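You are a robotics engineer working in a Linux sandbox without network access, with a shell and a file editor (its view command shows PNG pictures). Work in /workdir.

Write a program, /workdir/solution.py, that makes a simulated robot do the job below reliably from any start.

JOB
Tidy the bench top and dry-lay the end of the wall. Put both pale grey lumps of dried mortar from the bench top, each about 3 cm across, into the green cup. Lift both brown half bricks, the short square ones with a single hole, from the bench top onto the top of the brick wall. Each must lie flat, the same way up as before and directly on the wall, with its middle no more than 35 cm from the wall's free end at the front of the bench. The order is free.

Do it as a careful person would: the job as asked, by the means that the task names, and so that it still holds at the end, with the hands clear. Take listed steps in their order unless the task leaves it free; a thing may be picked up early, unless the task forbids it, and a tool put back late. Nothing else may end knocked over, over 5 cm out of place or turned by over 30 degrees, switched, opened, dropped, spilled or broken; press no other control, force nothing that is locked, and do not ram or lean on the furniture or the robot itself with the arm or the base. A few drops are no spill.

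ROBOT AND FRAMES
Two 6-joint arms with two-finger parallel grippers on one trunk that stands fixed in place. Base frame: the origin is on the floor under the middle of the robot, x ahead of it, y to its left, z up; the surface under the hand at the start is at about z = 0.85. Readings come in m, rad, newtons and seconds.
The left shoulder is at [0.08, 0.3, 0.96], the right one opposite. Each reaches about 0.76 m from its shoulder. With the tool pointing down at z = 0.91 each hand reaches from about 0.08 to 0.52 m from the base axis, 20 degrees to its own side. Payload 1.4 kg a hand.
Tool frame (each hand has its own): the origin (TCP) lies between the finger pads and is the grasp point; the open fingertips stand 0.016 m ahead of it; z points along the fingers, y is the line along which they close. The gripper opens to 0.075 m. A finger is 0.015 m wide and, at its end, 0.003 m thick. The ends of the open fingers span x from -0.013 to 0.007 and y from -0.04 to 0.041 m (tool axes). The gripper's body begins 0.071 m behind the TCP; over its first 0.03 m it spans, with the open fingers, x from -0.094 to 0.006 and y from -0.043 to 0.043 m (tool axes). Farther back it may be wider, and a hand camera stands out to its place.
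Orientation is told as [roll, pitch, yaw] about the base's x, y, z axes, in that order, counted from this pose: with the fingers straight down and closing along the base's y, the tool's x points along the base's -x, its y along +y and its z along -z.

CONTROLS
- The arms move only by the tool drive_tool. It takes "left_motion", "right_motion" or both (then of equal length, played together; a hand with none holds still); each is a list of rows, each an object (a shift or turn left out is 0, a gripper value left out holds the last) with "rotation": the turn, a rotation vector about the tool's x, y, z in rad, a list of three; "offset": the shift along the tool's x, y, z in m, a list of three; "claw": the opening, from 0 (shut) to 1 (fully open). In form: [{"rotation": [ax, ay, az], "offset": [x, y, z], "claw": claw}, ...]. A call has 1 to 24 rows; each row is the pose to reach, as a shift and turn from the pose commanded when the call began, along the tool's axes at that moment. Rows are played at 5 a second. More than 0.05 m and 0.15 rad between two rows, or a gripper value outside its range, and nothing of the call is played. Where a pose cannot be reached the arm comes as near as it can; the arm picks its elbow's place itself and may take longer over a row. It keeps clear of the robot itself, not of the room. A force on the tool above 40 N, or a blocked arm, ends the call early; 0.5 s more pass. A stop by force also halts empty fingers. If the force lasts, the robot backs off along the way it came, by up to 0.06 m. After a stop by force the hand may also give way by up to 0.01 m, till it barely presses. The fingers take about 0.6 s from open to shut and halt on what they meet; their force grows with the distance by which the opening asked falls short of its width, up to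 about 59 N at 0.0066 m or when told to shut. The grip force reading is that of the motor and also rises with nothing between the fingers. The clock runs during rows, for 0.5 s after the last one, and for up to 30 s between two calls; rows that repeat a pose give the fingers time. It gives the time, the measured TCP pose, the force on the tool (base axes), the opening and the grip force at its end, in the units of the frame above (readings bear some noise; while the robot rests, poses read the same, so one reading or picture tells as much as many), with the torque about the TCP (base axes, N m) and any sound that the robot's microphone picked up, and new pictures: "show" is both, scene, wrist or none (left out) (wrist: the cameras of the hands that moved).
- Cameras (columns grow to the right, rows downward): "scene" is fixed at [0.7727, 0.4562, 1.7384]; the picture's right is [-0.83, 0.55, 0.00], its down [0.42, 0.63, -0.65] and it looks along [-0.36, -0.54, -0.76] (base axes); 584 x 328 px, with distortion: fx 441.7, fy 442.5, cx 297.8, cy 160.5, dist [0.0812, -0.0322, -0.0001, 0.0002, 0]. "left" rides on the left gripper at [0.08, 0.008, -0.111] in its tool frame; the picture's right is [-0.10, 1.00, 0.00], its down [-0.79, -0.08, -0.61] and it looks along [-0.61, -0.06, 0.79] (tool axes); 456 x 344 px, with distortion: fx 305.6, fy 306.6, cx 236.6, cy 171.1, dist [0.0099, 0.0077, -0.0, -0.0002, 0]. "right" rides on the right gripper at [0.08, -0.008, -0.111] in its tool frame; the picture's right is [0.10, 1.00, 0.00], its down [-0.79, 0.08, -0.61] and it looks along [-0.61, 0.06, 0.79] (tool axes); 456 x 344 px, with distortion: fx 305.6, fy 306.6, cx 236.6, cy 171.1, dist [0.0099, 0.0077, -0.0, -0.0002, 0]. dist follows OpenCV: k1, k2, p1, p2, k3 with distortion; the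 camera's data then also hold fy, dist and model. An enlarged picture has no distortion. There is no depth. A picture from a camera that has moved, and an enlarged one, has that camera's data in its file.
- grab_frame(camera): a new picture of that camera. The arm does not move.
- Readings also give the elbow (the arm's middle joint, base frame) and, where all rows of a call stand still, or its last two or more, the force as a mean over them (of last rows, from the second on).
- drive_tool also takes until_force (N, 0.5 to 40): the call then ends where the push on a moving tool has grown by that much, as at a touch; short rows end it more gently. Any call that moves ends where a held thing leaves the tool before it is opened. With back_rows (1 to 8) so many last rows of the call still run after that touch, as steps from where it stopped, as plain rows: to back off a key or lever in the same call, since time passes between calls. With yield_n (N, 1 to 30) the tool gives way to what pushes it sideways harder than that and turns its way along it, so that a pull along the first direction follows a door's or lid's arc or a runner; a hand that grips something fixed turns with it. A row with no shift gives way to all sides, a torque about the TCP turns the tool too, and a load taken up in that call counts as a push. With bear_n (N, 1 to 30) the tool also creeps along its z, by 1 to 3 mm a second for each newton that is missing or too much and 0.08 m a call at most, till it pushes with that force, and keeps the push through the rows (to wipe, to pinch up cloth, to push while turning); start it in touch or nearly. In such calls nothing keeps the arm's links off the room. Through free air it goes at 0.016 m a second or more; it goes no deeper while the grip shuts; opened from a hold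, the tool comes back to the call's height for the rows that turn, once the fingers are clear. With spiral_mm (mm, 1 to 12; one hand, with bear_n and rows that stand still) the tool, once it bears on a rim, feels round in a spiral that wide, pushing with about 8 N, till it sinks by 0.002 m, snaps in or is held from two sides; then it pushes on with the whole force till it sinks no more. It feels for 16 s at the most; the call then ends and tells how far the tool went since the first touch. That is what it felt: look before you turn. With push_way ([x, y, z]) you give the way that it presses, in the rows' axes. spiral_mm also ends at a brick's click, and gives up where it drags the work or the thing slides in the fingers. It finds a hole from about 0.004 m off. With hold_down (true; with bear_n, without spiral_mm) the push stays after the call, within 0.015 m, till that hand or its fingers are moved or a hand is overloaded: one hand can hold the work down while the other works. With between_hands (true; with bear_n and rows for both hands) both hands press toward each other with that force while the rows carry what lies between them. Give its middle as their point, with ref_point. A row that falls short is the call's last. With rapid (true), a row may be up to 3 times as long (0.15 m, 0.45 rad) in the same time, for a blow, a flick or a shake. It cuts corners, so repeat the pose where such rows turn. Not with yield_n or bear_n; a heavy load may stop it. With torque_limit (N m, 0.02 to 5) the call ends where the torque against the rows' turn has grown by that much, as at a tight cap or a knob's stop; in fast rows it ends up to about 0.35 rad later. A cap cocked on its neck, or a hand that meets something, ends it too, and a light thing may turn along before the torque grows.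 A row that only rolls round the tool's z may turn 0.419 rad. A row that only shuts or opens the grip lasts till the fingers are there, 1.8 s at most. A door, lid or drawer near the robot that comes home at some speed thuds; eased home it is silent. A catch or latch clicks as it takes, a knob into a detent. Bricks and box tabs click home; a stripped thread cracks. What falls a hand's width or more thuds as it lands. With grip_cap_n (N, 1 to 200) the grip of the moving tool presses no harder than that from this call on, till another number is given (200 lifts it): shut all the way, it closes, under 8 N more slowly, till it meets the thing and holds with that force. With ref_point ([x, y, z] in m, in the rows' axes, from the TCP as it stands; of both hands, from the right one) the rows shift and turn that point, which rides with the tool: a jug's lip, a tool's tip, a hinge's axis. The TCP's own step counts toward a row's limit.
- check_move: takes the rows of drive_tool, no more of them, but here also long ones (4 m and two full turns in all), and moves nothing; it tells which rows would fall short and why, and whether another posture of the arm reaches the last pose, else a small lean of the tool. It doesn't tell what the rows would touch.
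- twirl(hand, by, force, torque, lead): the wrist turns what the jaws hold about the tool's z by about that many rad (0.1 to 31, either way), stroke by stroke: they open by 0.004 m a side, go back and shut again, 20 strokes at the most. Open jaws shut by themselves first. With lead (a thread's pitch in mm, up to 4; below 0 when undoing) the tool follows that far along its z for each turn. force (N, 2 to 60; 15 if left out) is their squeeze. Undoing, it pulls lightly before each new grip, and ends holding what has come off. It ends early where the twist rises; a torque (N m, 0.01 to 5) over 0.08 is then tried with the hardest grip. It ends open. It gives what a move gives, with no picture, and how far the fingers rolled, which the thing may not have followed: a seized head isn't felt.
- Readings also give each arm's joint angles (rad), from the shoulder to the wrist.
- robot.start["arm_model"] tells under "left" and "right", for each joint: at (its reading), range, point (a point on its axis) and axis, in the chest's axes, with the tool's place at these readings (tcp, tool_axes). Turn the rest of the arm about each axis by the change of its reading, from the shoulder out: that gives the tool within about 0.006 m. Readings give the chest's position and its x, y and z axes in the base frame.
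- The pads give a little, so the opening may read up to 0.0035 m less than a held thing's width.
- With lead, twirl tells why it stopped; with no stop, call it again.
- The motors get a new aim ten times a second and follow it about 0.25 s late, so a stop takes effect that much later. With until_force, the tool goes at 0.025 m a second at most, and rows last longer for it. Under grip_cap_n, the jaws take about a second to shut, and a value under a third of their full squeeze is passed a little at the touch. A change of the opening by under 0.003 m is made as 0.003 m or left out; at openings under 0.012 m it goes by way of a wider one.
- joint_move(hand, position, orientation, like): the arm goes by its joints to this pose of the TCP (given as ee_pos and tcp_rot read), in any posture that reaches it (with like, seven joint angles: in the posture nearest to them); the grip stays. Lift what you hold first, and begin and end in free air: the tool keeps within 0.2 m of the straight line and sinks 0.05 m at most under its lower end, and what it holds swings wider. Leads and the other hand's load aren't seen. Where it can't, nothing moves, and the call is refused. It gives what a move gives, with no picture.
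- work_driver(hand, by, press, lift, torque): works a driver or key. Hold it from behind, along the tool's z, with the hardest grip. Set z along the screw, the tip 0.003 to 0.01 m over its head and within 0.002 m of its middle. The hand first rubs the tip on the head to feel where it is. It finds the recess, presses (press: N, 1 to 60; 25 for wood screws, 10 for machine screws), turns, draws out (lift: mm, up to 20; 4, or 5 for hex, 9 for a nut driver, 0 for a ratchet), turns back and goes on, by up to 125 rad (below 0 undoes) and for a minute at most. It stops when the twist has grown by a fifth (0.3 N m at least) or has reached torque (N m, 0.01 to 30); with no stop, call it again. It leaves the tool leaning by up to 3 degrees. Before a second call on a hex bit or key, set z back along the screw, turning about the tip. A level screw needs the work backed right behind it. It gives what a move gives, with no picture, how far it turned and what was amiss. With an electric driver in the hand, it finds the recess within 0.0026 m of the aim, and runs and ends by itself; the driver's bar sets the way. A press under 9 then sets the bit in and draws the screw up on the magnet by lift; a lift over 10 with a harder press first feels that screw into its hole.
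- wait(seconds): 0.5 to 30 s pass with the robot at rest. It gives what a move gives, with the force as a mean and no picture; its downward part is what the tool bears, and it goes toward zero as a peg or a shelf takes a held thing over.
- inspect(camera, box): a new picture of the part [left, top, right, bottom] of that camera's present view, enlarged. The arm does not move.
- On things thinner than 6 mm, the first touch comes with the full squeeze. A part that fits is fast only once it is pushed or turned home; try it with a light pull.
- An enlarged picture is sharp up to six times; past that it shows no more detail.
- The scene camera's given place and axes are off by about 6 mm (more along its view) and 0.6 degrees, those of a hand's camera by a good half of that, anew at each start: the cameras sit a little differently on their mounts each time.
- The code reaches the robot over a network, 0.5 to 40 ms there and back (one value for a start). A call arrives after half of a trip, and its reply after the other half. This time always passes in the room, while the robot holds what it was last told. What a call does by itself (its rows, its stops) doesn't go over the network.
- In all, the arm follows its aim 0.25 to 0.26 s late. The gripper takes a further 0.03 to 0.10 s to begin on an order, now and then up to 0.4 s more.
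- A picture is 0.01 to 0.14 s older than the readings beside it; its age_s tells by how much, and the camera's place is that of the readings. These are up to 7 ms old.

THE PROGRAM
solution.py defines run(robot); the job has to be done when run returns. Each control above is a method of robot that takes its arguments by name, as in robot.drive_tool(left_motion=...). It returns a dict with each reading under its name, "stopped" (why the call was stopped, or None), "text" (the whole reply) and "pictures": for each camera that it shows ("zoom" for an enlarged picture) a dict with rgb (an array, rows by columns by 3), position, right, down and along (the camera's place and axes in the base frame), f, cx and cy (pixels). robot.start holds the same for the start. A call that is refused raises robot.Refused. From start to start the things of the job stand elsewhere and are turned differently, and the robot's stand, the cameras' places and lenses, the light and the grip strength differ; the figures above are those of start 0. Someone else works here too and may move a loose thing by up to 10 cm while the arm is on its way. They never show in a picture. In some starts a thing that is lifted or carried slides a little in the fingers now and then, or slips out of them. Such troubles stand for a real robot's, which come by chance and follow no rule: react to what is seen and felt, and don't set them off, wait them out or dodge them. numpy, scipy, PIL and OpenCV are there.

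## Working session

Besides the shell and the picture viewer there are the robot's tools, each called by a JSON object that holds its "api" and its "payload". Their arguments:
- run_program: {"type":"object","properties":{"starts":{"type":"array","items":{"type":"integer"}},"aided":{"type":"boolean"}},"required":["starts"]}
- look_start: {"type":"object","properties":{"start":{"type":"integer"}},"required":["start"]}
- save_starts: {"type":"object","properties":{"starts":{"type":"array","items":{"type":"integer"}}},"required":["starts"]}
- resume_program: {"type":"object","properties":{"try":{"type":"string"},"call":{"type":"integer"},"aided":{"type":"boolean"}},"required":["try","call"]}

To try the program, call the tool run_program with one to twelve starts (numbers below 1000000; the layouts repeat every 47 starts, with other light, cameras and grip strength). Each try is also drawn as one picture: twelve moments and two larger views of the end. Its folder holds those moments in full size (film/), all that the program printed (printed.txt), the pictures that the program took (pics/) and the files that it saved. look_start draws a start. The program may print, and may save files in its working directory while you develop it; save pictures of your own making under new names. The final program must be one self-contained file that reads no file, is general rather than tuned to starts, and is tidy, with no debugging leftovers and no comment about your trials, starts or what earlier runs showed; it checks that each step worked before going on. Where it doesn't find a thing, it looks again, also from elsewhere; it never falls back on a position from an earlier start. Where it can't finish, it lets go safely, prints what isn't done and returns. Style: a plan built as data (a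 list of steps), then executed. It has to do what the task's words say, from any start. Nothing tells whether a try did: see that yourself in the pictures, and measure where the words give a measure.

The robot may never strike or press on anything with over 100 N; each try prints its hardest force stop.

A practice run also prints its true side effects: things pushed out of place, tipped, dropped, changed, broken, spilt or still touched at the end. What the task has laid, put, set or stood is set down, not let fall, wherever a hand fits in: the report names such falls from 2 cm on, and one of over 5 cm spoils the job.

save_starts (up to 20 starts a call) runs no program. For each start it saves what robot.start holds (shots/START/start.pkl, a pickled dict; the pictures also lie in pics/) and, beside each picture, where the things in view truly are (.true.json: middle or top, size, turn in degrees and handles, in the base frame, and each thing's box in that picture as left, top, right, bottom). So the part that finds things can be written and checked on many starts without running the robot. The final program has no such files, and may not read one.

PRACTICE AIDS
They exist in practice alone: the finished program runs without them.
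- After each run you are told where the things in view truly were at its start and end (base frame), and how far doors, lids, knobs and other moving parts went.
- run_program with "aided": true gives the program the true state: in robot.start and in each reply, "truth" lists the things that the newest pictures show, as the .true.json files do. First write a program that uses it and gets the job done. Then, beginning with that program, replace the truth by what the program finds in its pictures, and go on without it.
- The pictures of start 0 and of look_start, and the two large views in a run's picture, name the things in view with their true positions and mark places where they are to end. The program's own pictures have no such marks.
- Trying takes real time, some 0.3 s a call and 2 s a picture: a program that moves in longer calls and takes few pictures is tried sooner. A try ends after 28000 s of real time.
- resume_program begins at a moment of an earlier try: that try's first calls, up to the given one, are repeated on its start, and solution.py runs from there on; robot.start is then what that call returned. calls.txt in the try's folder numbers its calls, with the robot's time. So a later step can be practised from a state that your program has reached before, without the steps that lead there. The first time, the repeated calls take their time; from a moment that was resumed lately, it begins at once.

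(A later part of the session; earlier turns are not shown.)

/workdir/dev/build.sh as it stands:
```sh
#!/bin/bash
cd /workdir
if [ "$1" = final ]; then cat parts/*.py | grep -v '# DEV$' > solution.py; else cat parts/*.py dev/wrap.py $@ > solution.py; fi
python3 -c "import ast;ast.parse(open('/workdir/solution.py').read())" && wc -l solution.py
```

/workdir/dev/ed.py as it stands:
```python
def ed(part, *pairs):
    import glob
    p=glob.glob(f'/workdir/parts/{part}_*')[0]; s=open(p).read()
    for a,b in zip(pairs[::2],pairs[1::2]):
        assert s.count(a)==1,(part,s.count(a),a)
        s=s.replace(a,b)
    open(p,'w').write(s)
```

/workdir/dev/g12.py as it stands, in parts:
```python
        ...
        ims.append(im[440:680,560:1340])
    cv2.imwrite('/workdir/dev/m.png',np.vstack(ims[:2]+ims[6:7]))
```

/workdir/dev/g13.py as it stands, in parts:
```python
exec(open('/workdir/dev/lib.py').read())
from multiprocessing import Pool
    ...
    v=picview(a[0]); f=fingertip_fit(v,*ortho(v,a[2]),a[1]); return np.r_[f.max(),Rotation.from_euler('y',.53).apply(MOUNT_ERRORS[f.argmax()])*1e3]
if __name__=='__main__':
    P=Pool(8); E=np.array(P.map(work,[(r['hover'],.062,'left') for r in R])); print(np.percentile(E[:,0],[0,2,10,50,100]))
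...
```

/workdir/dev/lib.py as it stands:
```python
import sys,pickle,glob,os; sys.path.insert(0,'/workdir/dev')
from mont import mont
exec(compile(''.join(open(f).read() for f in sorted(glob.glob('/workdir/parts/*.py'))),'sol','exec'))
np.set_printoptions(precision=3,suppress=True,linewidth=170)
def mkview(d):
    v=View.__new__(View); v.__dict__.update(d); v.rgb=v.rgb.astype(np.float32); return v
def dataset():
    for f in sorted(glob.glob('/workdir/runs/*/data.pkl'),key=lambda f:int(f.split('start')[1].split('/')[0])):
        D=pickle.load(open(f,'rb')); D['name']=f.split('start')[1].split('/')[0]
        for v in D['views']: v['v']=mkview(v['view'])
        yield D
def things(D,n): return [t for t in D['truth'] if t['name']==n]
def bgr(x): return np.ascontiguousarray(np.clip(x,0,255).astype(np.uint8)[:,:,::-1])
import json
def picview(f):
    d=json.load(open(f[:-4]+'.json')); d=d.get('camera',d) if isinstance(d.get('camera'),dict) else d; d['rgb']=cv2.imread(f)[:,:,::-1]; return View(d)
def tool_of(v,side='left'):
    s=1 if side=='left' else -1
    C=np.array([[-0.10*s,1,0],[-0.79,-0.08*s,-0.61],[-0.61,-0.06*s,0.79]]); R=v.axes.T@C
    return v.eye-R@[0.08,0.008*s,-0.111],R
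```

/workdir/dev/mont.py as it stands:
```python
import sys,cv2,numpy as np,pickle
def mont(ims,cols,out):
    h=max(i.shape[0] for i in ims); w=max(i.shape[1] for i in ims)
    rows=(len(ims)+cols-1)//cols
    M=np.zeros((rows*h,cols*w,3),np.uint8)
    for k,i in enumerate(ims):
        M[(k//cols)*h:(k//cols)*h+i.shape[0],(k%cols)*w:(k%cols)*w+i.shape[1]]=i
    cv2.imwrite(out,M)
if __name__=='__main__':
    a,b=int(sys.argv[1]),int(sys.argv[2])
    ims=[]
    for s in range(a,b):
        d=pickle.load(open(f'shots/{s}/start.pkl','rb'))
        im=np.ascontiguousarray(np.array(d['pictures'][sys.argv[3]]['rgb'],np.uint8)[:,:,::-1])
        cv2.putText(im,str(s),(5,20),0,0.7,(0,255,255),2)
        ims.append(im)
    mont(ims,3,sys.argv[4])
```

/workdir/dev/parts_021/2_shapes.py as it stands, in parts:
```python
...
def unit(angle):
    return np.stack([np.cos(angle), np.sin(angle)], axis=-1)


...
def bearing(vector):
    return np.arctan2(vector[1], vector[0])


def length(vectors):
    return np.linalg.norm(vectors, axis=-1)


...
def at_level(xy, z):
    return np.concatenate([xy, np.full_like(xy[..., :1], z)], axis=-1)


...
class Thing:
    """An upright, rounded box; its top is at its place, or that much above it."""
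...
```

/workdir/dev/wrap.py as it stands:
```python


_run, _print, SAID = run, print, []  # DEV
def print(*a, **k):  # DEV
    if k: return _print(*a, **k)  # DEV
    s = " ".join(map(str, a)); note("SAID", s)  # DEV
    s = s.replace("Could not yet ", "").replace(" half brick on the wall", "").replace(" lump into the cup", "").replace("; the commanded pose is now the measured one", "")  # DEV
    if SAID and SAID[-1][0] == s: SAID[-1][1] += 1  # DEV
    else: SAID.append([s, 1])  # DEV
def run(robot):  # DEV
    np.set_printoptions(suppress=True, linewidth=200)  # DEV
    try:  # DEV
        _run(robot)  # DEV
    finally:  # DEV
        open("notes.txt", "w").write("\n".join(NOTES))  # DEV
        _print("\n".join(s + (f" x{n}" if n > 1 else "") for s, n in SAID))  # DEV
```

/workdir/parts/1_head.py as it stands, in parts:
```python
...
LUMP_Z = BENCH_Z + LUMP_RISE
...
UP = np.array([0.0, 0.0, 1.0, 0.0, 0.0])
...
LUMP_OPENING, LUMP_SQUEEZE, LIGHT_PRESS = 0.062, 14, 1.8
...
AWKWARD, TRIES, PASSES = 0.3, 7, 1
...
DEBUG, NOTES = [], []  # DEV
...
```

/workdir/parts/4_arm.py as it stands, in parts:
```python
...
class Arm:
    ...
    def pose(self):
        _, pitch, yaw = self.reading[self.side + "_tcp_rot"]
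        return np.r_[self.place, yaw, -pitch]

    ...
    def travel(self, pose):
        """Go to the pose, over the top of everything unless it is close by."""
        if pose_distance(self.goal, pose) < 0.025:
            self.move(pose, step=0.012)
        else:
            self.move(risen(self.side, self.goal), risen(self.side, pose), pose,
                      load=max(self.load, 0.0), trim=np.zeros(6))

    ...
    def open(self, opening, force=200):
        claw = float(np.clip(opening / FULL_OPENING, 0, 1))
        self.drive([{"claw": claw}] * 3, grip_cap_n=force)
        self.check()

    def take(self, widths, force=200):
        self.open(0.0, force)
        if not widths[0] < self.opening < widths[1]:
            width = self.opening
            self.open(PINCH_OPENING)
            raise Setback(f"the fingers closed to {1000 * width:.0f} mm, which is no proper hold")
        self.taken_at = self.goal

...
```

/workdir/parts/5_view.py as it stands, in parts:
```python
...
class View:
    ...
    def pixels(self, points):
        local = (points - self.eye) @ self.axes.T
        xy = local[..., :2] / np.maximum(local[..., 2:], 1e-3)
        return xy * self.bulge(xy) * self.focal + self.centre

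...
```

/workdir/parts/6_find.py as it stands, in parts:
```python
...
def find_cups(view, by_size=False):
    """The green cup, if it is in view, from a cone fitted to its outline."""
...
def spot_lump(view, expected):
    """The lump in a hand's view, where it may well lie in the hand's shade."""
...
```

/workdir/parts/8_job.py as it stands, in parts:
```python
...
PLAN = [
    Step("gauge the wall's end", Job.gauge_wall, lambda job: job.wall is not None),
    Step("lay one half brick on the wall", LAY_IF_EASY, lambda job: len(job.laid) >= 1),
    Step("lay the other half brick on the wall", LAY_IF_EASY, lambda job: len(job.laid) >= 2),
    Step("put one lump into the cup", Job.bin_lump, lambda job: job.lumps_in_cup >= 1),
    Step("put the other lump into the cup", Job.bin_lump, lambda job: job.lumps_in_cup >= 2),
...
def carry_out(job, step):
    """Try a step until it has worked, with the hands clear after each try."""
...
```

```bash
cd /workdir && cat > dev/g14.py <<'EOF'
exec(open('/workdir/dev/lib.py').read())
from multiprocessing import Pool
import re
# hover pictures in which the lump is missed or looks too wide
def work(f):
    v=picview(f); p,M=tool_of(v)
    if not 0.895<p[2]<0.925: return
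    lean=np.arccos(-M[2,2]/length(M[:,2])); h=bearing(M[:,2]); mid=at_level(p[:2]+0.004*unit(h),LUMP_Z)
    try: l=spot_lump(v,Thing(mid))
    except Setback: return f,'unseen',v.pixels(mid)
    if l.radius>0.0175: return f,'wide',v.pixels(l.place)
if __name__=='__main__':
    F=sorted(glob.glob('/workdir/runs/022_start19/pics/*left.png')+glob.glob('/workdir/runs/022_start25/pics/*left.png'))
    O=[o for o in Pool(8).map(work,F) if o]; ims=[]
    O=[o for o in O if picview(o[0]).rgb[300:330,215:255].mean()>50]
    print(len(O))
    for f,k,px in O[:9]:
        im=cv2.imread(f); cv2.circle(im,tuple(px.astype(int)),2,(0,0,255),-1); cv2.putText(im,f[18:]+k,(3,15),0,.5,(255,255,0)); ims.append(im[:200,60:420])
    mont(ims,3,'/workdir/dev/m.png')
EOF
OMP_NUM_THREADS=1 python3 dev/g14.py
```

```text
0Traceback (most recent call last):
  File "/workdir/dev/g14.py", line 19, in <module>
    mont(ims,3,'/workdir/dev/m.png')
    ~~~~^^^^^^^^^^^^^^^^^^^^^^^^^^^^
  File "/workdir/dev/mont.py", line 3, in mont
    h=max(i.shape[0] for i in ims); w=max(i.shape[1] for i in ims)
ValueError: max() iterable argument is empty
```

View /workdir/dev/m.png

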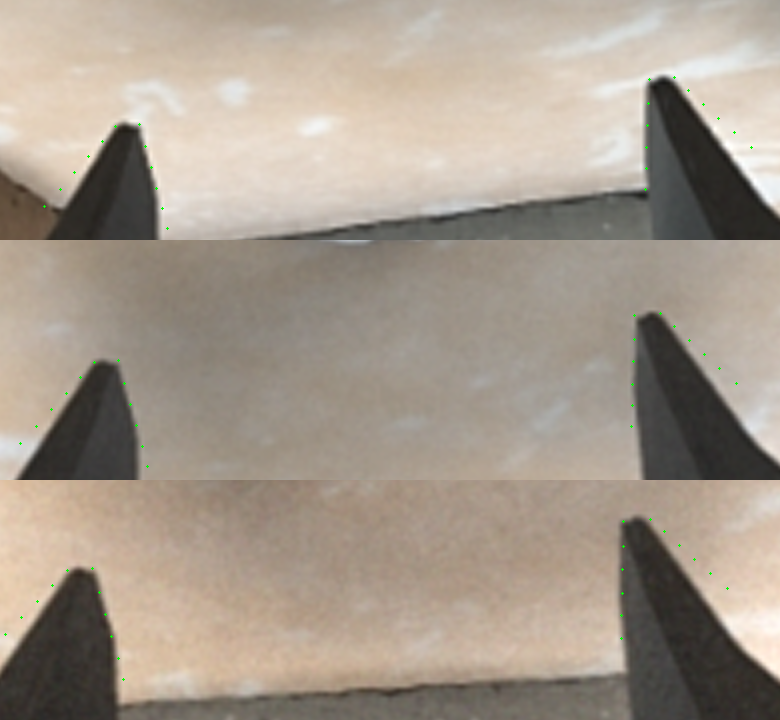

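```bash
cd /workdir && ls runs/022_start19/pics/*left.png | wc -l; ls runs/022_start19/pics | tail -2; sed -i 's/^    O=\[o for o in O if picview.*$//' dev/g14.py; OMP_NUM_THREADS=1 python3 dev/g14.py
```

```text
115
897_left.json
897_left.png
39
```

View /workdir/dev/m.png

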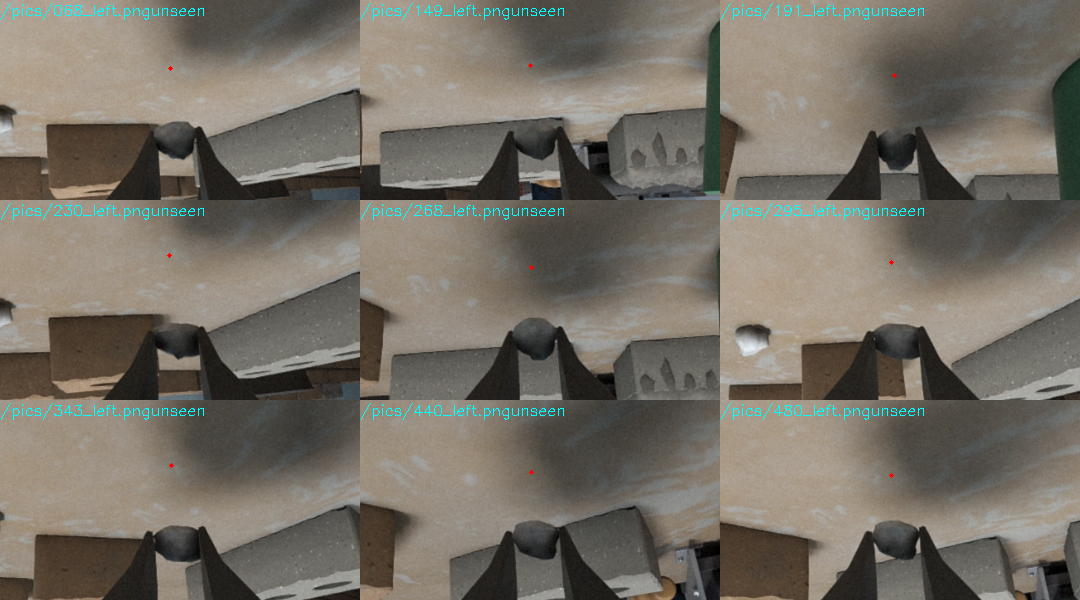

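```bash
cd /workdir && sed -i 's/^    print(len(O))/    O=[o for o in O if fingertip_fit(picview(o[0]),*tool_of(picview(o[0])),0.062).max()>0.02]; print(len(O))/' dev/g14.py; OMP_NUM_THREADS=1 python3 dev/g14.py; cat dev/t12.py
```

```text
11
import sys; sys.path.insert(0,'dev')
from lib import *
v=picview(sys.argv[1]); e=Thing(np.array([float(sys.argv[2]),float(sys.argv[3]),LUMP_Z]))
try: print(spot_lump(v,e))
except Setback as s: print(s)
print(v.bench_tone)
for p,s,o in DEBUG:
    if apart(p,e.place)<0.08: print(p,{k:round(float(x),2) for k,x in s.items()})
```

View /workdir/dev/m.png

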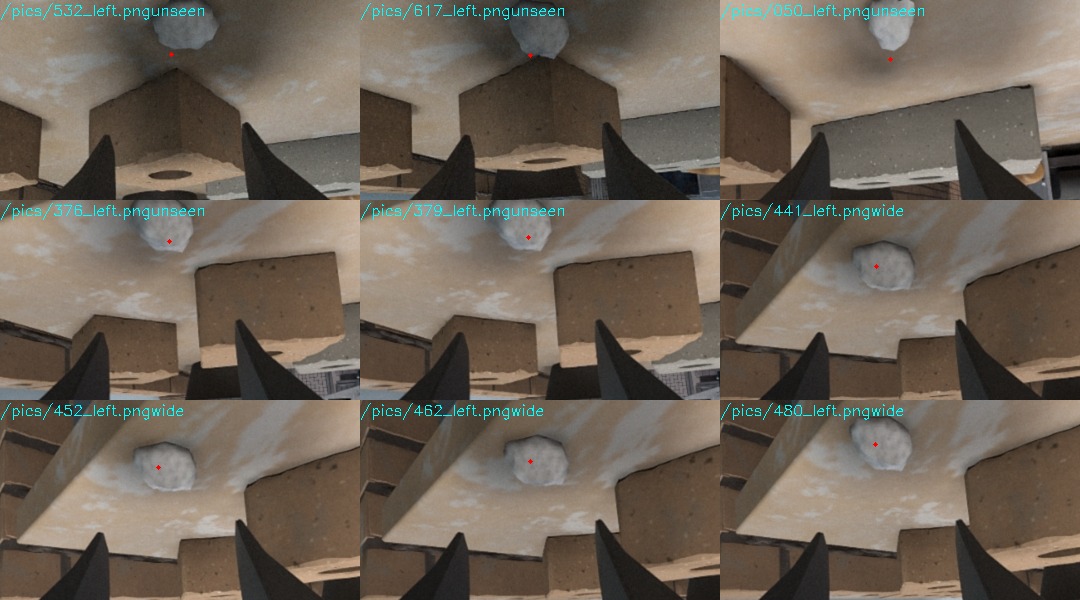

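```bash
cd /workdir && cat > dev/e4.py <<'EOF'
from ed import ed
ed(7,'at_level(0.003 * unit(heading), 0)','at_level(0.0045 * unit(heading), 0)')
ed(8,'arm.take((0.77 * 2 * lump.radius, 0.04), LUMP_SQUEEZE)','arm.take((min(1.55 * lump.radius, 0.022), 0.04), LUMP_SQUEEZE)',
'for tolerance in [0.05] + 5 * [0.036]:','for tolerance, short in [(0.05, 0.012)] + 5 * [(0.036, 0.0)]:',
'arm.travel(favoured + hover * UP)','arm.travel(favoured + hover * UP - short * forward(favoured))',
'''    for step in PLAN * PASSES:
        carry_out(job, step)
''','''    for _ in range(PASSES):
        job.failures.clear()
        for step in PLAN:
            carry_out(job, step)
''')
ed(3,'def solve_joints','''def forward(pose):
    return np.r_[unit(pose[3]), 0, 0, 0]


def solve_joints''')
ed(4,'self.trim, np.r_[unit(pose[3]), 0, 0, 0]','self.trim, forward(pose)')
ed(1,'0.3, 7, 1','0.3, 7, 2')
EOF
cd dev && python3 e4.py && cd .. && dev/build.sh
```

```text
1379 solution.py
```

{"api": "run_program", "payload": {"starts": [3,5,17,19,20,21,22,23,27,28,29,47], "aided": true}}

```text
start 3: the program ran to its end; ended at 290 s after 210 calls; force stops 0; side effects: none; picture: runs/023_start3/film.png
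truly, at the start (base frame, m): mortar dropping middle [0.425, -0.087, 0.86], turned 79.0 degrees; mixing cup middle [0.526, 0.287, 0.893], turned 16.0 degrees; mortar dropping middle [0.494, 0.191, 0.858], turned -79.0 degrees; half brick middle [0.539, -0.148, 0.878], turned 137.0 degrees; brick wall top top [0.6, -0.441, 0.894], turned -90.0 degrees; half brick middle [0.549, 0.013, 0.878], turned 92.0 degrees; mortared block middle [0.671, 0.285, 0.887], turned -88.0 degrees; concrete block middle [0.671, 0.03, 0.878], turned -87.0 degrees; face brick middle [0.671, 0.54, 0.878], turned -94.0 degrees
truly, at the end (base frame, m): mortar dropping middle [0.526, 0.287, 0.864], turned 142.0 degrees; mixing cup middle [0.528, 0.287, 0.893], turned 18.0 degrees; mortar dropping middle [0.554, 0.304, 0.864], turned 52.0 degrees; half brick middle [0.599, -0.448, 0.922], turned 90.0 degrees; half brick middle [0.474, -0.447, 0.922], turned 92.0 degrees
The job is done.

start 5: the program ran to its end; ended at 289 s after 198 calls; force stops 0; side effects: none; picture: runs/023_start5/film.png
truly, at the start (base frame, m): mortar dropping middle [0.521, 0.206, 0.86], turned 92.0 degrees; mixing cup middle [0.569, 0.318, 0.893], turned 160.0 degrees; mortar dropping middle [0.529, 0.012, 0.858], turned 124.0 degrees; half brick middle [0.525, -0.189, 0.878], turned -31.0 degrees; brick wall top top [0.55, -0.391, 0.894], turned -90.0 degrees; half brick middle [0.654, -0.03, 0.878], turned -90.0 degrees; mortared block middle [0.769, 0.335, 0.887], turned -88.0 degrees; concrete block middle [0.769, 0.08, 0.878], turned -87.0 degrees
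truly, at the end (base frame, m): mortar dropping middle [0.592, 0.328, 0.871], turned 27.0 degrees; mixing cup middle [0.569, 0.318, 0.893], turned 160.0 degrees; mortar dropping middle [0.578, 0.319, 0.862], turned 169.0 degrees; half brick middle [0.546, -0.383, 0.922], turned -2.0 degrees; half brick middle [0.417, -0.384, 0.922], turned -91.0 degrees
truly, parts that move: emergency stop slides from 0 (shut) to 8 (open) mm: 0 at the start, 0 to 0 on the way, 0 at the end; agitator switch turns from -40 (shut) to 40 (open) degrees: -40 at the start, -40 to -40 on the way, -40 at the end
The job is done.

start 17: the program ran to its end; ended at 705 s after 443 calls; force stops 0; side effects: none; picture: runs/023_start17/film.png
truly, at the start (base frame, m): mortar dropping middle [0.526, 0.033, 0.86], turned -118.0 degrees; mixing cup middle [0.514, 0.256, 0.893], turned 2.0 degrees; mortar dropping middle [0.438, -0.017, 0.858], turned -120.0 degrees; half brick middle [0.586, -0.257, 0.878], turned 159.0 degrees; brick wall top top [0.6, -0.441, 0.894], turned -90.0 degrees; half brick middle [0.651, -0.131, 0.878], turned 93.0 degrees; mortared block middle [0.656, 0.285, 0.887], turned -88.0 degrees; concrete block middle [0.656, 0.03, 0.878], turned -87.0 degrees; face brick middle [0.656, 0.54, 0.878], turned -94.0 degrees
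truly, at the end (base frame, m): mortar dropping middle [0.504, 0.258, 0.864], turned -45.0 degrees; mixing cup middle [0.514, 0.256, 0.893], turned 2.0 degrees; mortar dropping middle [0.527, 0.265, 0.865], turned -47.0 degrees; half brick middle [0.593, -0.437, 0.922], turned -177.0 degrees; half brick middle [0.471, -0.44, 0.922], turned 94.0 degrees
lay the other: the hand's camera does not show the half brick
put one: the fingers closed to 52 mm, which is no proper hold
put the other: the fingers closed to 55 mm, which is no proper hold
put the other: the fingers closed to 52 mm, which is no proper hold
put the other: the fingers closed to 56 mm, which is no proper hold
put the other: no view shows any lumps that could be tried
The job is done.

start 19: the program ran to its end; ended at 280 s after 211 calls; force stops 0; side effects: none; picture: runs/023_start19/film.png
truly, at the start (base frame, m): mortar dropping middle [0.449, -0.006, 0.86], turned 86.0 degrees; mixing cup middle [0.511, 0.281, 0.893], turned 102.0 degrees; mortar dropping middle [0.492, 0.14, 0.858], turned -88.0 degrees; half brick middle [0.505, -0.197, 0.878], turned -74.0 degrees; brick wall top top [0.5, -0.391, 0.894], turned -90.0 degrees; half brick middle [0.553, -0.037, 0.878], turned 27.0 degrees; mortared block middle [0.718, 0.335, 0.887], turned -88.0 degrees; concrete block middle [0.718, 0.08, 0.878], turned -87.0 degrees
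truly, at the end (base frame, m): mortar dropping middle [0.515, 0.28, 0.864], turned 163.0 degrees; mixing cup middle [0.509, 0.281, 0.893], turned 105.0 degrees; mortar dropping middle [0.518, 0.284, 0.878], turned -21.0 degrees; half brick middle [0.476, -0.37, 0.922], turned -91.0 degrees; half brick middle [0.355, -0.371, 0.922], turned -2.0 degrees
lay the other: it is no longer where it was mapped
The job is done.

start 20: the program ran to its end; ended at 367 s after 267 calls; force stops 0; side effects: none; picture: runs/023_start20/film.png
truly, at the start (base frame, m): mortar dropping middle [0.451, -0.015, 0.86], turned 89.0 degrees; mixing cup middle [0.416, 0.175, 0.893], turned 98.0 degrees; mortar dropping middle [0.586, 0.096, 0.858], turned -41.0 degrees; half brick middle [0.572, -0.202, 0.878], turned -141.0 degrees; brick wall top top [0.55, -0.391, 0.894], turned -90.0 degrees; half brick middle [0.582, -0.058, 0.878], turned -111.0 degrees; mortared block middle [0.715, 0.293, 0.887], turned -88.0 degrees; face brick middle [0.715, 0.548, 0.878], turned -94.0 degrees; concrete block middle [0.715, 0.038, 0.878], turned -87.0 degrees
truly, at the end (base frame, m): mortar dropping middle [0.411, 0.177, 0.864], turned 121.0 degrees; mixing cup middle [0.418, 0.174, 0.893], turned 96.0 degrees; mortar dropping middle [0.433, 0.191, 0.862], turned -92.0 degrees; half brick middle [0.419, -0.388, 0.922], turned 179.0 degrees; half brick middle [0.541, -0.388, 0.922], turned 179.0 degrees
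lay one: stopped in row 2 (right hand): the held thing left the tool
put the other: the fingers closed to 18 mm, which is no proper hold
The job is done.

start 21: the program ran to its end; ended at 257 s after 188 calls; force stops 0; side effects: none; picture: runs/023_start21/film.png
truly, at the start (base frame, m): mortar dropping middle [0.383, 0.043, 0.86], turned -65.0 degrees; mixing cup middle [0.474, 0.247, 0.893], turned -74.0 degrees; mortar dropping middle [0.432, 0.095, 0.858], turned 148.0 degrees; half brick middle [0.526, -0.195, 0.878], turned -56.0 degrees; half brick middle [0.513, -0.046, 0.878], turned 99.0 degrees; mortared block middle [0.665, 0.301, 0.887], turned -88.0 degrees; concrete block middle [0.665, 0.046, 0.878], turned -87.0 degrees; face brick middle [0.665, 0.556, 0.878], turned -94.0 degrees
truly, at the end (base frame, m): mortar dropping middle [0.468, 0.251, 0.864], turned -7.0 degrees; mixing cup middle [0.474, 0.247, 0.893], turned -74.0 degrees; mortar dropping middle [0.459, 0.231, 0.865], turned 151.0 degrees; half brick middle [0.498, -0.395, 0.922], turned -91.0 degrees; half brick middle [0.378, -0.393, 0.922], turned 89.0 degrees
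The job is done.

start 22: the program ran to its end; ended at 267 s after 191 calls; force stops 0; side effects: none; picture: runs/023_start22/film.png
truly, at the start (base frame, m): mortar dropping middle [0.399, -0.06, 0.86], turned -178.0 degrees; mixing cup middle [0.485, 0.31, 0.893], turned 7.0 degrees; mortar dropping middle [0.527, 0.178, 0.858], turned -94.0 degrees; half brick middle [0.509, -0.275, 0.878], turned 95.0 degrees; brick wall top top [0.5, -0.441, 0.894], turned -90.0 degrees; half brick middle [0.558, -0.046, 0.878], turned 142.0 degrees; mortared block middle [0.694, 0.285, 0.887], turned -88.0 degrees; concrete block middle [0.694, 0.03, 0.878], turned -87.0 degrees
truly, at the end (base frame, m): mortar dropping middle [0.474, 0.312, 0.864], turned -172.0 degrees; mixing cup middle [0.485, 0.31, 0.893], turned 8.0 degrees; mortar dropping middle [0.499, 0.328, 0.862], turned -66.0 degrees; half brick middle [0.5, -0.441, 0.922], turned 92.0 degrees; half brick middle [0.372, -0.442, 0.922], turned 92.0 degrees
truly, parts that move: emergency stop slides from 0 (shut) to 8 (open) mm: 0 at the start, 0 to 0 on the way, 0 at the end
The job is done.

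start 23: the program ran to its end; ended at 313 s after 225 calls; force stops 0; side effects: none; picture: runs/023_start23/film.png
truly, at the start (base frame, m): mortar dropping middle [0.459, 0.014, 0.86], turned 158.0 degrees; mixing cup middle [0.431, 0.261, 0.893], turned -102.0 degrees; mortar dropping middle [0.478, 0.078, 0.858], turned -95.0 degrees; half brick middle [0.405, -0.265, 0.878], turned -119.0 degrees; brick wall top top [0.55, -0.441, 0.894], turned -90.0 degrees; half brick middle [0.468, -0.094, 0.878], turned -158.0 degrees; mortared block middle [0.65, 0.285, 0.887], turned -88.0 degrees; face brick middle [0.65, 0.54, 0.878], turned -94.0 degrees; concrete block middle [0.65, 0.03, 0.878], turned -87.0 degrees; brick trowel middle [0.861, 0.066, 0.883], turned -22.0 degrees
truly, at the end (base frame, m): mortar dropping middle [0.428, 0.261, 0.864], turned -160.0 degrees; mixing cup middle [0.431, 0.261, 0.893], turned -102.0 degrees; mortar dropping middle [0.42, 0.265, 0.877], turned -21.0 degrees; half brick middle [0.548, -0.441, 0.922], turned -88.0 degrees; half brick middle [0.427, -0.442, 0.922], turned -177.0 degrees
put the other: the fingers closed to 19 mm, which is no proper hold
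The job is done.

start 27: the program ran to its end; ended at 237 s after 165 calls; force stops 0; side effects: none; picture: runs/023_start27/film.png
truly, at the start (base frame, m): mortar dropping middle [0.389, -0.1, 0.86], turned 13.0 degrees; mixing cup middle [0.393, 0.137, 0.893], turned 69.0 degrees; mortar dropping middle [0.491, 0.069, 0.858], turned 158.0 degrees; half brick middle [0.517, -0.214, 0.878], turned -133.0 degrees; brick wall top top [0.5, -0.391, 0.894], turned -90.0 degrees; half brick middle [0.506, -0.049, 0.878], turned 5.0 degrees; mortared block middle [0.665, 0.29, 0.887], turned -88.0 degrees; face brick middle [0.665, 0.545, 0.878], turned -94.0 degrees; concrete block middle [0.665, 0.035, 0.878], turned -87.0 degrees
truly, at the end (base frame, m): mortar dropping middle [0.384, 0.134, 0.864], turned -18.0 degrees; mixing cup middle [0.393, 0.137, 0.893], turned 69.0 degrees; mortar dropping middle [0.41, 0.16, 0.86], turned 151.0 degrees; half brick middle [0.493, -0.391, 0.922], turned -177.0 degrees; half brick middle [0.368, -0.392, 0.922], turned 3.0 degrees
The job is done.

start 28: the program ran to its end; ended at 315 s after 217 calls; force stops 0; side effects: none; picture: runs/023_start28/film.png
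truly, at the start (base frame, m): mortar dropping middle [0.416, -0.064, 0.86], turned -120.0 degrees; mixing cup middle [0.554, 0.268, 0.893], turned -176.0 degrees; mortar dropping middle [0.507, 0.171, 0.858], turned -178.0 degrees; half brick middle [0.497, -0.187, 0.878], turned -166.0 degrees; brick wall top top [0.55, -0.391, 0.894], turned -90.0 degrees; half brick middle [0.511, -0.059, 0.878], turned 81.0 degrees; mortared block middle [0.715, 0.304, 0.887], turned -88.0 degrees; concrete block middle [0.715, 0.049, 0.878], turned -87.0 degrees; face brick middle [0.715, 0.559, 0.878], turned -94.0 degrees
truly, at the end (base frame, m): mortar dropping middle [0.563, 0.267, 0.864], turned -34.0 degrees; mixing cup middle [0.55, 0.268, 0.893], turned -172.0 degrees; mortar dropping middle [0.543, 0.245, 0.862], turned 118.0 degrees; half brick middle [0.421, -0.39, 0.922], turned -176.0 degrees; half brick middle [0.546, -0.388, 0.922], turned 4.0 degrees
lay one: the hand's camera does not show the half brick
put the other: the fingers closed to 16 mm, which is no proper hold
The job is done.

start 29: the program ran to its end; ended at 268 s after 190 calls; force stops 0; side effects: none; picture: runs/023_start29/film.png
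truly, at the start (base frame, m): mortar dropping middle [0.464, 0.141, 0.86], turned -177.0 degrees; mixing cup middle [0.397, 0.244, 0.893], turned -21.0 degrees; mortar dropping middle [0.519, 0.07, 0.858], turned 167.0 degrees; half brick middle [0.528, -0.155, 0.878], turned -171.0 degrees; brick wall top top [0.5, -0.391, 0.894], turned -90.0 degrees; half brick middle [0.396, -0.073, 0.878], turned -15.0 degrees; mortared block middle [0.631, 0.335, 0.887], turned -88.0 degrees; concrete block middle [0.631, 0.08, 0.878], turned -87.0 degrees; brick trowel middle [0.842, 0.116, 0.883], turned -22.0 degrees
truly, at the end (base frame, m): mortar dropping middle [0.38, 0.222, 0.863], turned 149.0 degrees; mixing cup middle [0.397, 0.244, 0.893], turned -21.0 degrees; mortar dropping middle [0.392, 0.247, 0.862], turned 165.0 degrees; half brick middle [0.486, -0.381, 0.922], turned 179.0 degrees; brick wall top top [0.5, -0.391, 0.894], turned -90.0 degrees; half brick middle [0.363, -0.381, 0.922], turned -91.0 degrees
The job is done.

start 47: the program ran to its end; ended at 805 s after 551 calls; force stops 0; side effects: none; picture: runs/023_start47/film.png
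truly, at the start (base frame, m): mortar dropping middle [0.504, -0.114, 0.86], turned -133.0 degrees; mixing cup middle [0.512, 0.122, 0.893], turned -149.0 degrees; mortar dropping middle [0.452, 0.011, 0.858], turned -155.0 degrees; half brick middle [0.557, -0.311, 0.878], turned -81.0 degrees; half brick middle [0.596, -0.13, 0.878], turned -90.0 degrees; mortared block middle [0.711, 0.235, 0.887], turned -88.0 degrees; face brick middle [0.711, 0.49, 0.878], turned -94.0 degrees; concrete block middle [0.711, -0.02, 0.878], turned -87.0 degrees
truly, at the end (base frame, m): mortar dropping middle [0.532, 0.131, 0.866], turned -104.0 degrees; mixing cup middle [0.51, 0.121, 0.893], turned -146.0 degrees; mortar dropping middle [0.51, 0.121, 0.862], turned 143.0 degrees; half brick middle [0.468, -0.462, 0.922], turned -93.0 degrees; half brick middle [0.345, -0.46, 0.922], turned -92.0 degrees
lay one: it is no longer where it was mapped x2
lay one: stopped in row 7 (right hand): the held thing left the tool
lay one: it is no longer where it was mapped
lay the other: it is no longer where it was mapped
put one: it is no longer where it was mapped x2
put the other: the hand's camera does not show the cup x3
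put the other: no view shows any lumps that could be tried
put the other: it is no longer where it was mapped
The job is done.
```

```bash
cd /workdir && for s in 47 19 29; do grep -m3 "wall fit\|^mount" runs/023_start$s/notes.txt; grep -m4 "^spotted\|^survey" runs/023_start$s/notes.txt | cut -c1-200; grep confirm runs/023_start$s/notes.txt; ls runs/023_start$s/pics/*right.png | head -2 | tail -1; done; cat > dev/w1.py <<'EOF'
exec(open('/workdir/dev/lib.py').read())
import re
ims=[]
for d in sys.argv[1:]:
    fits=[np.array(re.search(r'\[(.*?)\]',l)[1].split(),float) for l in open(f'runs/{d}/notes.txt') if l.startswith('wall fit')]
    f=sorted(glob.glob(f'runs/{d}/pics/*right.png'))[1]; v=picview(f); im=cv2.imread(f); x=fits[1]
    m=[np.array(re.search(r'\[(.*?)\]',l)[1].split(),float) for l in open(f'runs/{d}/notes.txt') if l.startswith('mount')][0]
    v.eye+=tool_of(v,'right')[1]@m
    P=x[:3]+Rotation.from_euler('ZY',x[3:]).apply([[.28,-.046,0],[0,-.046,0],[0,.046,0],[.28,.046,0]])
    cv2.polylines(im,[v.pixels(P).round().astype(np.int32)],False,(0,255,0)); ims.append(im)
mont(ims,3,'dev/m.png')
EOF
python3 dev/w1.py 023_start47 023_start19 023_start29
```

```text
wall fit [ 0.3126 -0.4637  0.8939 -0.0039 -0.    ] -0.9036 19
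mount [0.0023 0.0016 0.006 ] 0.3599
wall fit [ 0.2873 -0.462   0.924   0.0468 -0.0337] -0.6633 55
survey {'bricks': [[0.568, -0.111, 0.907], [0.53, -0.288, 0.907]], 'lumps': [[0.425, 0.029, 0.859], [0.476, -0.094, 0.859]], 'cups': [[0.485, 0.137, 0.935]], 'blocks': [[0.678, 0.027, 0.907], [0.681, 
spotted [ 0.5493 -0.3088  0.9136] 0.192 mapped [ 0.5296 -0.2879  0.907 ]
spotted [ 0.5595 -0.3118  0.9064] 0.1745 mapped [ 0.5296 -0.2879  0.907 ]
survey {'bricks': [[0.568, -0.111, 0.907], [0.53, -0.288, 0.907]], 'lumps': [[0.425, 0.029, 0.859], [0.476, -0.094, 0.859]], 'cups': [[0.485, 0.137, 0.935]], 'blocks': [[0.678, 0.027, 0.907], [0.681, 
confirm [0.1824 0.0016] -0.0013 0.0
confirm [0.0602 0.0025] -0.0018 0.0
runs/023_start47/pics/012_right.png
wall fit [ 0.3321 -0.3721  0.8939 -0.008   0.    ] -0.9055 17
mount [ 0.0017 -0.0016  0.001 ] 0.3084
wall fit [ 0.2956 -0.3704  0.9153  0.0127 -0.0319] -0.7262 54
survey {'bricks': [[0.533, -0.022, 0.907], [0.486, -0.18, 0.907]], 'lumps': [[0.472, 0.155, 0.859], [0.43, 0.009, 0.859]], 'cups': [[0.489, 0.293, 0.935]], 'blocks': [[0.694, 0.124, 0.907], [0.697, 0.
spotted [ 0.5043 -0.193   0.9043] 0.2793 mapped [ 0.486  -0.1803  0.907 ]
spotted [ 0.5046 -0.1941  0.9062] 0.2618 mapped [ 0.486  -0.1803  0.907 ]
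spotted [ 0.5053 -0.1946  0.9051] 0.2443 mapped [ 0.486  -0.1803  0.907 ]
confirm [0.1813 0.0032] -0.0027 1.5533
confirm [0.0596 0.0005] -0.0026 1.5533
runs/023_start19/pics/014_right.png
wall fit [ 0.3137 -0.3829  0.894  -0.0056  0.0001] -0.9068 20
mount [ 0.0017 -0.0008  0.001 ] 0.347
wall fit [ 0.303  -0.3834  0.9056  0.0126 -0.0393] -0.7453 56
survey {'bricks': [[0.388, -0.067, 0.907], [0.52, -0.149, 0.907]], 'lumps': [[0.51, 0.076, 0.859], [0.455, 0.147, 0.859]], 'cups': [[0.385, 0.252, 0.935]], 'blocks': [[0.627, 0.057, 0.907], [0.623, 0.
spotted [ 0.5286 -0.1534  0.9051] 0.192 mapped [ 0.5196 -0.1489  0.907 ]
spotted [ 0.5287 -0.1529  0.9073] 0.1571 mapped [ 0.5196 -0.1489  0.907 ]
spotted [ 0.5288 -0.1537  0.9068] 0.1745 mapped [ 0.5196 -0.1489  0.907 ]
confirm [0.1829 0.0025] -0.0009 0.0
confirm [0.0593 0.0006] -0.0015 0.0175
runs/023_start29/pics/012_right.png
```

View /workdir/dev/m.png

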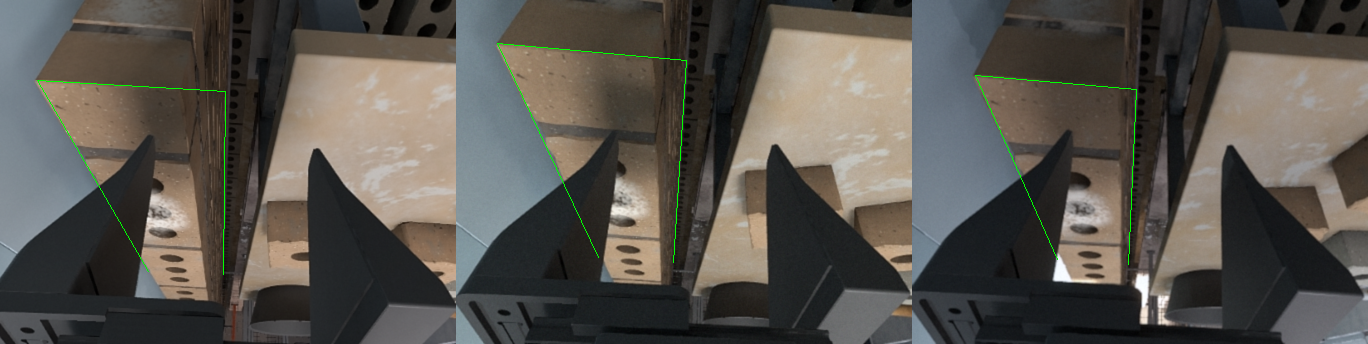

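```bash
cd /workdir && grep -B9 "closed to 5" runs/023_start17/notes.txt | grep -v "SAID\|^look\|^mount" | cut -c1-150 | head -30; grep -B3 -m3 "SAID.*show the cup" runs/023_start47/notes.txt | cut -c1-170;  grep -B4 -m1 "SAID.*show the half" runs/023_start17/notes.txt runs/023_start28/notes.txt -h| cut -c1-230
```

```text
    left 2 goal [ 0.4373 -0.0133  0.8736 -1.5925  0.3   ] miss [ 1. -1.  4. -1.  2.] w 0.0619 F [-0.2, 0.6, 1.4]  
    left 2 goal [ 0.4373 -0.0133  0.8681 -1.5925  0.3   ] miss [ 1. -0.  2.  1. -0.] w 0.0619 F [1.2, 0.4, 1.1]  
    left 2 goal [ 0.4373 -0.0133  0.8626 -1.5925  0.3   ] miss [ 1. -1.  4. -1.  2.] w 0.0619 F [2.8, -1.1, 3.7]  
    left 2 goal [ 0.4373 -0.0133  0.8571 -1.5925  0.3   ] miss [ 1. -1.  9. -1.  2.] w 0.0619 F [5.2, -2.5, 6.7]  
    left 2 goal [ 0.4373 -0.0133  0.8516 -1.5925  0.3   ] miss [ 1. -0. 15. -1.  2.] w 0.0619 F [5.4, -4.3, 8.8]  
    left 8 goal [ 0.4383 -0.0136  0.8661 -1.594   0.302 ] miss [1. 1. 1. 2. 0.] w 0.0619 F [3.6, -2.2, 3.4]  
close -0.0004 [ 0.4372 -0.0133  0.8586] [-2.0847 -1.1733  0.    ]
    left 3 goal [ 0.4383 -0.0136  0.8661 -1.594   0.302 ] miss [-1.  1.  1.  4. -9.] w 0.0523 F [-2.9, 1.0, 1.7]  
    left 3 goal [ 0.4383 -0.0136  0.8661 -1.594   0.302 ] miss [-1.  1.  1.  4. -9.] w 0.0523 F [-1.8, 1.1, 1.0]  
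!!!!! the fingers closed to 52 mm, which is no proper hold
--
    left 2 goal [ 0.4373 -0.0132  0.8736 -1.6923  0.3   ] miss [-2. -1. -0.  3. -2.] w 0.0619 F [-0.8, 1.9, -0.1]  
    left 2 goal [ 0.4373 -0.0132  0.8681 -1.6923  0.3   ] miss [-1. -2.  2.  1.  2.] w 0.0619 F [0.9, 0.8, 1.0]  
    left 2 goal [ 0.4373 -0.0132  0.8626 -1.6923  0.3   ] miss [-0. -2.  5.  1.  4.] w 0.0619 F [1.8, -0.9, 3.2]  
    left 2 goal [ 0.4373 -0.0132  0.8571 -1.6923  0.3   ] miss [-0. -2. 10.  1.  5.] w 0.0619 F [3.5, -1.6, 5.9]  
    left 2 goal [ 0.4373 -0.0132  0.8516 -1.6923  0.3   ] miss [-0. -2. 15.  0.  7.] w 0.0619 F [3.5, -1.3, 7.2]  
    left 8 goal [ 0.437  -0.0155  0.8663 -1.692   0.307 ] miss [ 1.  1.  1.  3. -1.] w 0.0619 F [-1.8, 1.7, 1.0]  
close -0.0003 [ 0.4373 -0.0131  0.8587] [-0.2072  1.1635  0.    ]
    left 3 goal [ 0.437  -0.0155  0.8663 -1.692   0.307 ] miss [ 0.  1.  1.  2. -4.] w 0.0551 F [-4.5, 3.6, 0.4]  
    left 3 goal [ 0.437  -0.0155  0.8663 -1.692   0.307 ] miss [ 0.  1.  1.  2. -4.] w 0.0551 F [-5.7, 3.2, 0.7]  
!!!!! the fingers closed to 55 mm, which is no proper hold
--
    left 2 goal [ 0.4347 -0.017   0.873  -1.692   0.3   ] miss [ 1.  3. -4. -1. -0.] w 0.0616 F [2.4, -0.5, 1.6]  
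    left 2 goal [ 0.4347 -0.017   0.8675 -1.692   0.3   ] miss [ 2.  3. -0. -1.  4.] w 0.0616 F [0.5, -0.6, 2.0]  
    left 2 goal [ 0.4347 -0.017   0.862  -1.692   0.3   ] miss [ 2.  2.  5. -1.  4.] w 0.0616 F [4.8, -2.6, 4.9]  
    left 2 goal [ 0.4347 -0.017   0.8565 -1.692   0.3   ] miss [ 2.  2. 10. -1.  7.] w 0.0614 F [4.2, -2.0, 6.5]  
    left 2 goal [ 0.4347 -0.017   0.851  -1.692   0.3   ] miss [ 2.  2. 15. -1.  7.] w 0.0614 F [4.7, -3.6, 7.3]  
    left 8 goal [ 0.4369 -0.015   0.8662 -1.693   0.307 ] miss [0. 1. 1. 0. 0.] w 0.0616 F [0.4, -0.2, 1.7]  
close -0.0003 [ 0.4375 -0.013   0.8587] [0.4042 1.0611 0.    ]
    left 3 goal [ 0.4369 -0.015   0.8662 -1.693   0.307 ] miss [-1.  2.  1.  3. -5.] w 0.052 F [1.3, -0.4, 3.1]  
    right 2 goal [0.5224 0.1243 0.9994 0.7424 0.9   ] miss [-0. -1. -1. -0. -6.] w 0.025 F [-7.0, -5.7, -2.8]  
look [('mortar dropping', [0.522, 0.129, 0.992]), ('mixing cup', [0.512, 0.122, 0.893]), ('mortar dropping', [0.514, 0.123, 0.862]), ('half brick', [0.468, -0.462, 0.922]
mount [0.002  0.0016 0.0058] 10.2531
SAID Could not yet put the other lump into the cup: the hand's camera does not show the cup
--
    right 2 goal [0.5222 0.1245 0.999  0.7428 0.9   ] miss [1. 1. 1. 2. 4.] w 0.0244 F [-5.5, -4.7, -2.3]  
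look [('mortar dropping', [0.523, 0.131, 0.994]), ('mixing cup', [0.512, 0.122, 0.893]), ('mortar dropping', [0.514, 0.123, 0.862]), ('half brick', [0.468, -0.462, 0.922]
mount [0.002  0.0016 0.0058] 12.8888
SAID Could not yet put the other lump into the cup: the hand's camera does not show the cup
--
    right 2 goal [0.52   0.1261 0.9989 0.7471 0.9   ] miss [-2.  3. -1.  4.  2.] w 0.0248 F [-6.2, -5.4, -3.0]  
look [('mortar dropping', [0.518, 0.135, 0.992]), ('mixing cup', [0.512, 0.122, 0.893]), ('mortar dropping', [0.514, 0.123, 0.862]), ('half brick', [0.468, -0.462, 0.922]
mount [0.002  0.0016 0.0058] 16.0455
SAID Could not yet put the other lump into the cup: the hand's camera does not show the cup
    right 9 goal [ 0.5501 -0.1326  0.9405  0.      0.45  ] miss [-1. -0.  7. -3. 11.] w 0.0525 F [0.3, 0.2, 1.2]  
    right 2 goal [ 0.5501 -0.1326  0.9405  0.      0.45  ] miss [-1. -1. -3.  2. -8.] w 0.0525 F [-2.2, -1.5, 0.6]  
look [('mortar dropping', [0.526, 0.033, 0.86]), ('mixing cup', [0.514, 0.256, 0.893]), ('mortar dropping', [0.438, -0.017, 0.858]), ('half brick', [0.593, -0.437, 0.922]), ('half brick', [0.494, -0.149, 0.878])]
mount [-0.0009 -0.0008 -0.0005] 2.6135
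SAID Could not yet lay the other half brick on the wall: the hand's camera does not show the half brick
--
    right 9 goal [ 0.4719 -0.1603  0.9494  0.192   0.4   ] miss [ -1.  -1.  -6.  -2. -19.] w 0.053 F [5.9, 1.2, 0.9]  
    right 2 goal [ 0.4719 -0.1603  0.9494  0.192   0.4   ] miss [ 0. -0. -0. -1.  5.] w 0.053 F [3.7, 1.6, 1.8]  
look [('mortar dropping', [0.416, -0.064, 0.86]), ('mixing cup', [0.554, 0.268, 0.893]), ('mortar dropping', [0.507, 0.171, 0.858]), ('half brick', [0.559, -0.17, 0.878]), ('half brick', [0.511, -0.059, 0.878])]
mount [-0.0006  0.0012  0.0043] 0.3418
SAID Could not yet lay one half brick on the wall: the hand's camera does not show the half brick
```

```bash
cd /workdir && cat > dev/w2.py <<'EOF'
exec(open('/workdir/dev/lib.py').read())
ims=[]
for f in sorted(glob.glob('runs/023_start47/pics/*right.png')):
    v=picview(f); p,M=tool_of(v,'right')
    if p[1]>-0.03 and len(ims)<3:
        DEBUG.clear(); c=find_cups(v,True); print(f[-14:],p,[x.place for x in c],DEBUG); ims.append(cv2.imread(f))
mont(ims,3,'dev/m.png')
EOF
python3 dev/w2.py
```

```text
/328_right.png [0.428 0.076 1.001] [array([0.515, 0.125, 0.941])] [(array([ 0.515,  0.125,  0.941,  0.003, -0.008]), np.float64(0.0005144249442560547), np.float64(-0.00012758261587322156), np.float64(0.010188433518841545))]
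/332_right.png [0.514 0.124 0.994] [] [(array([ 0.524,  0.118,  0.961, -0.114,  0.269]), np.float64(0.005874295142538552), np.float64(-0.003777571392102032), np.float64(0.00952458132558689))]
/335_right.png [0.522 0.123 0.999] [] [(array([ 0.522,  0.132,  1.026, -0.169,  0.082]), np.float64(0.01182207200944422), np.float64(-0.009632472923095228), np.float64(0.00795814174321552))]
```

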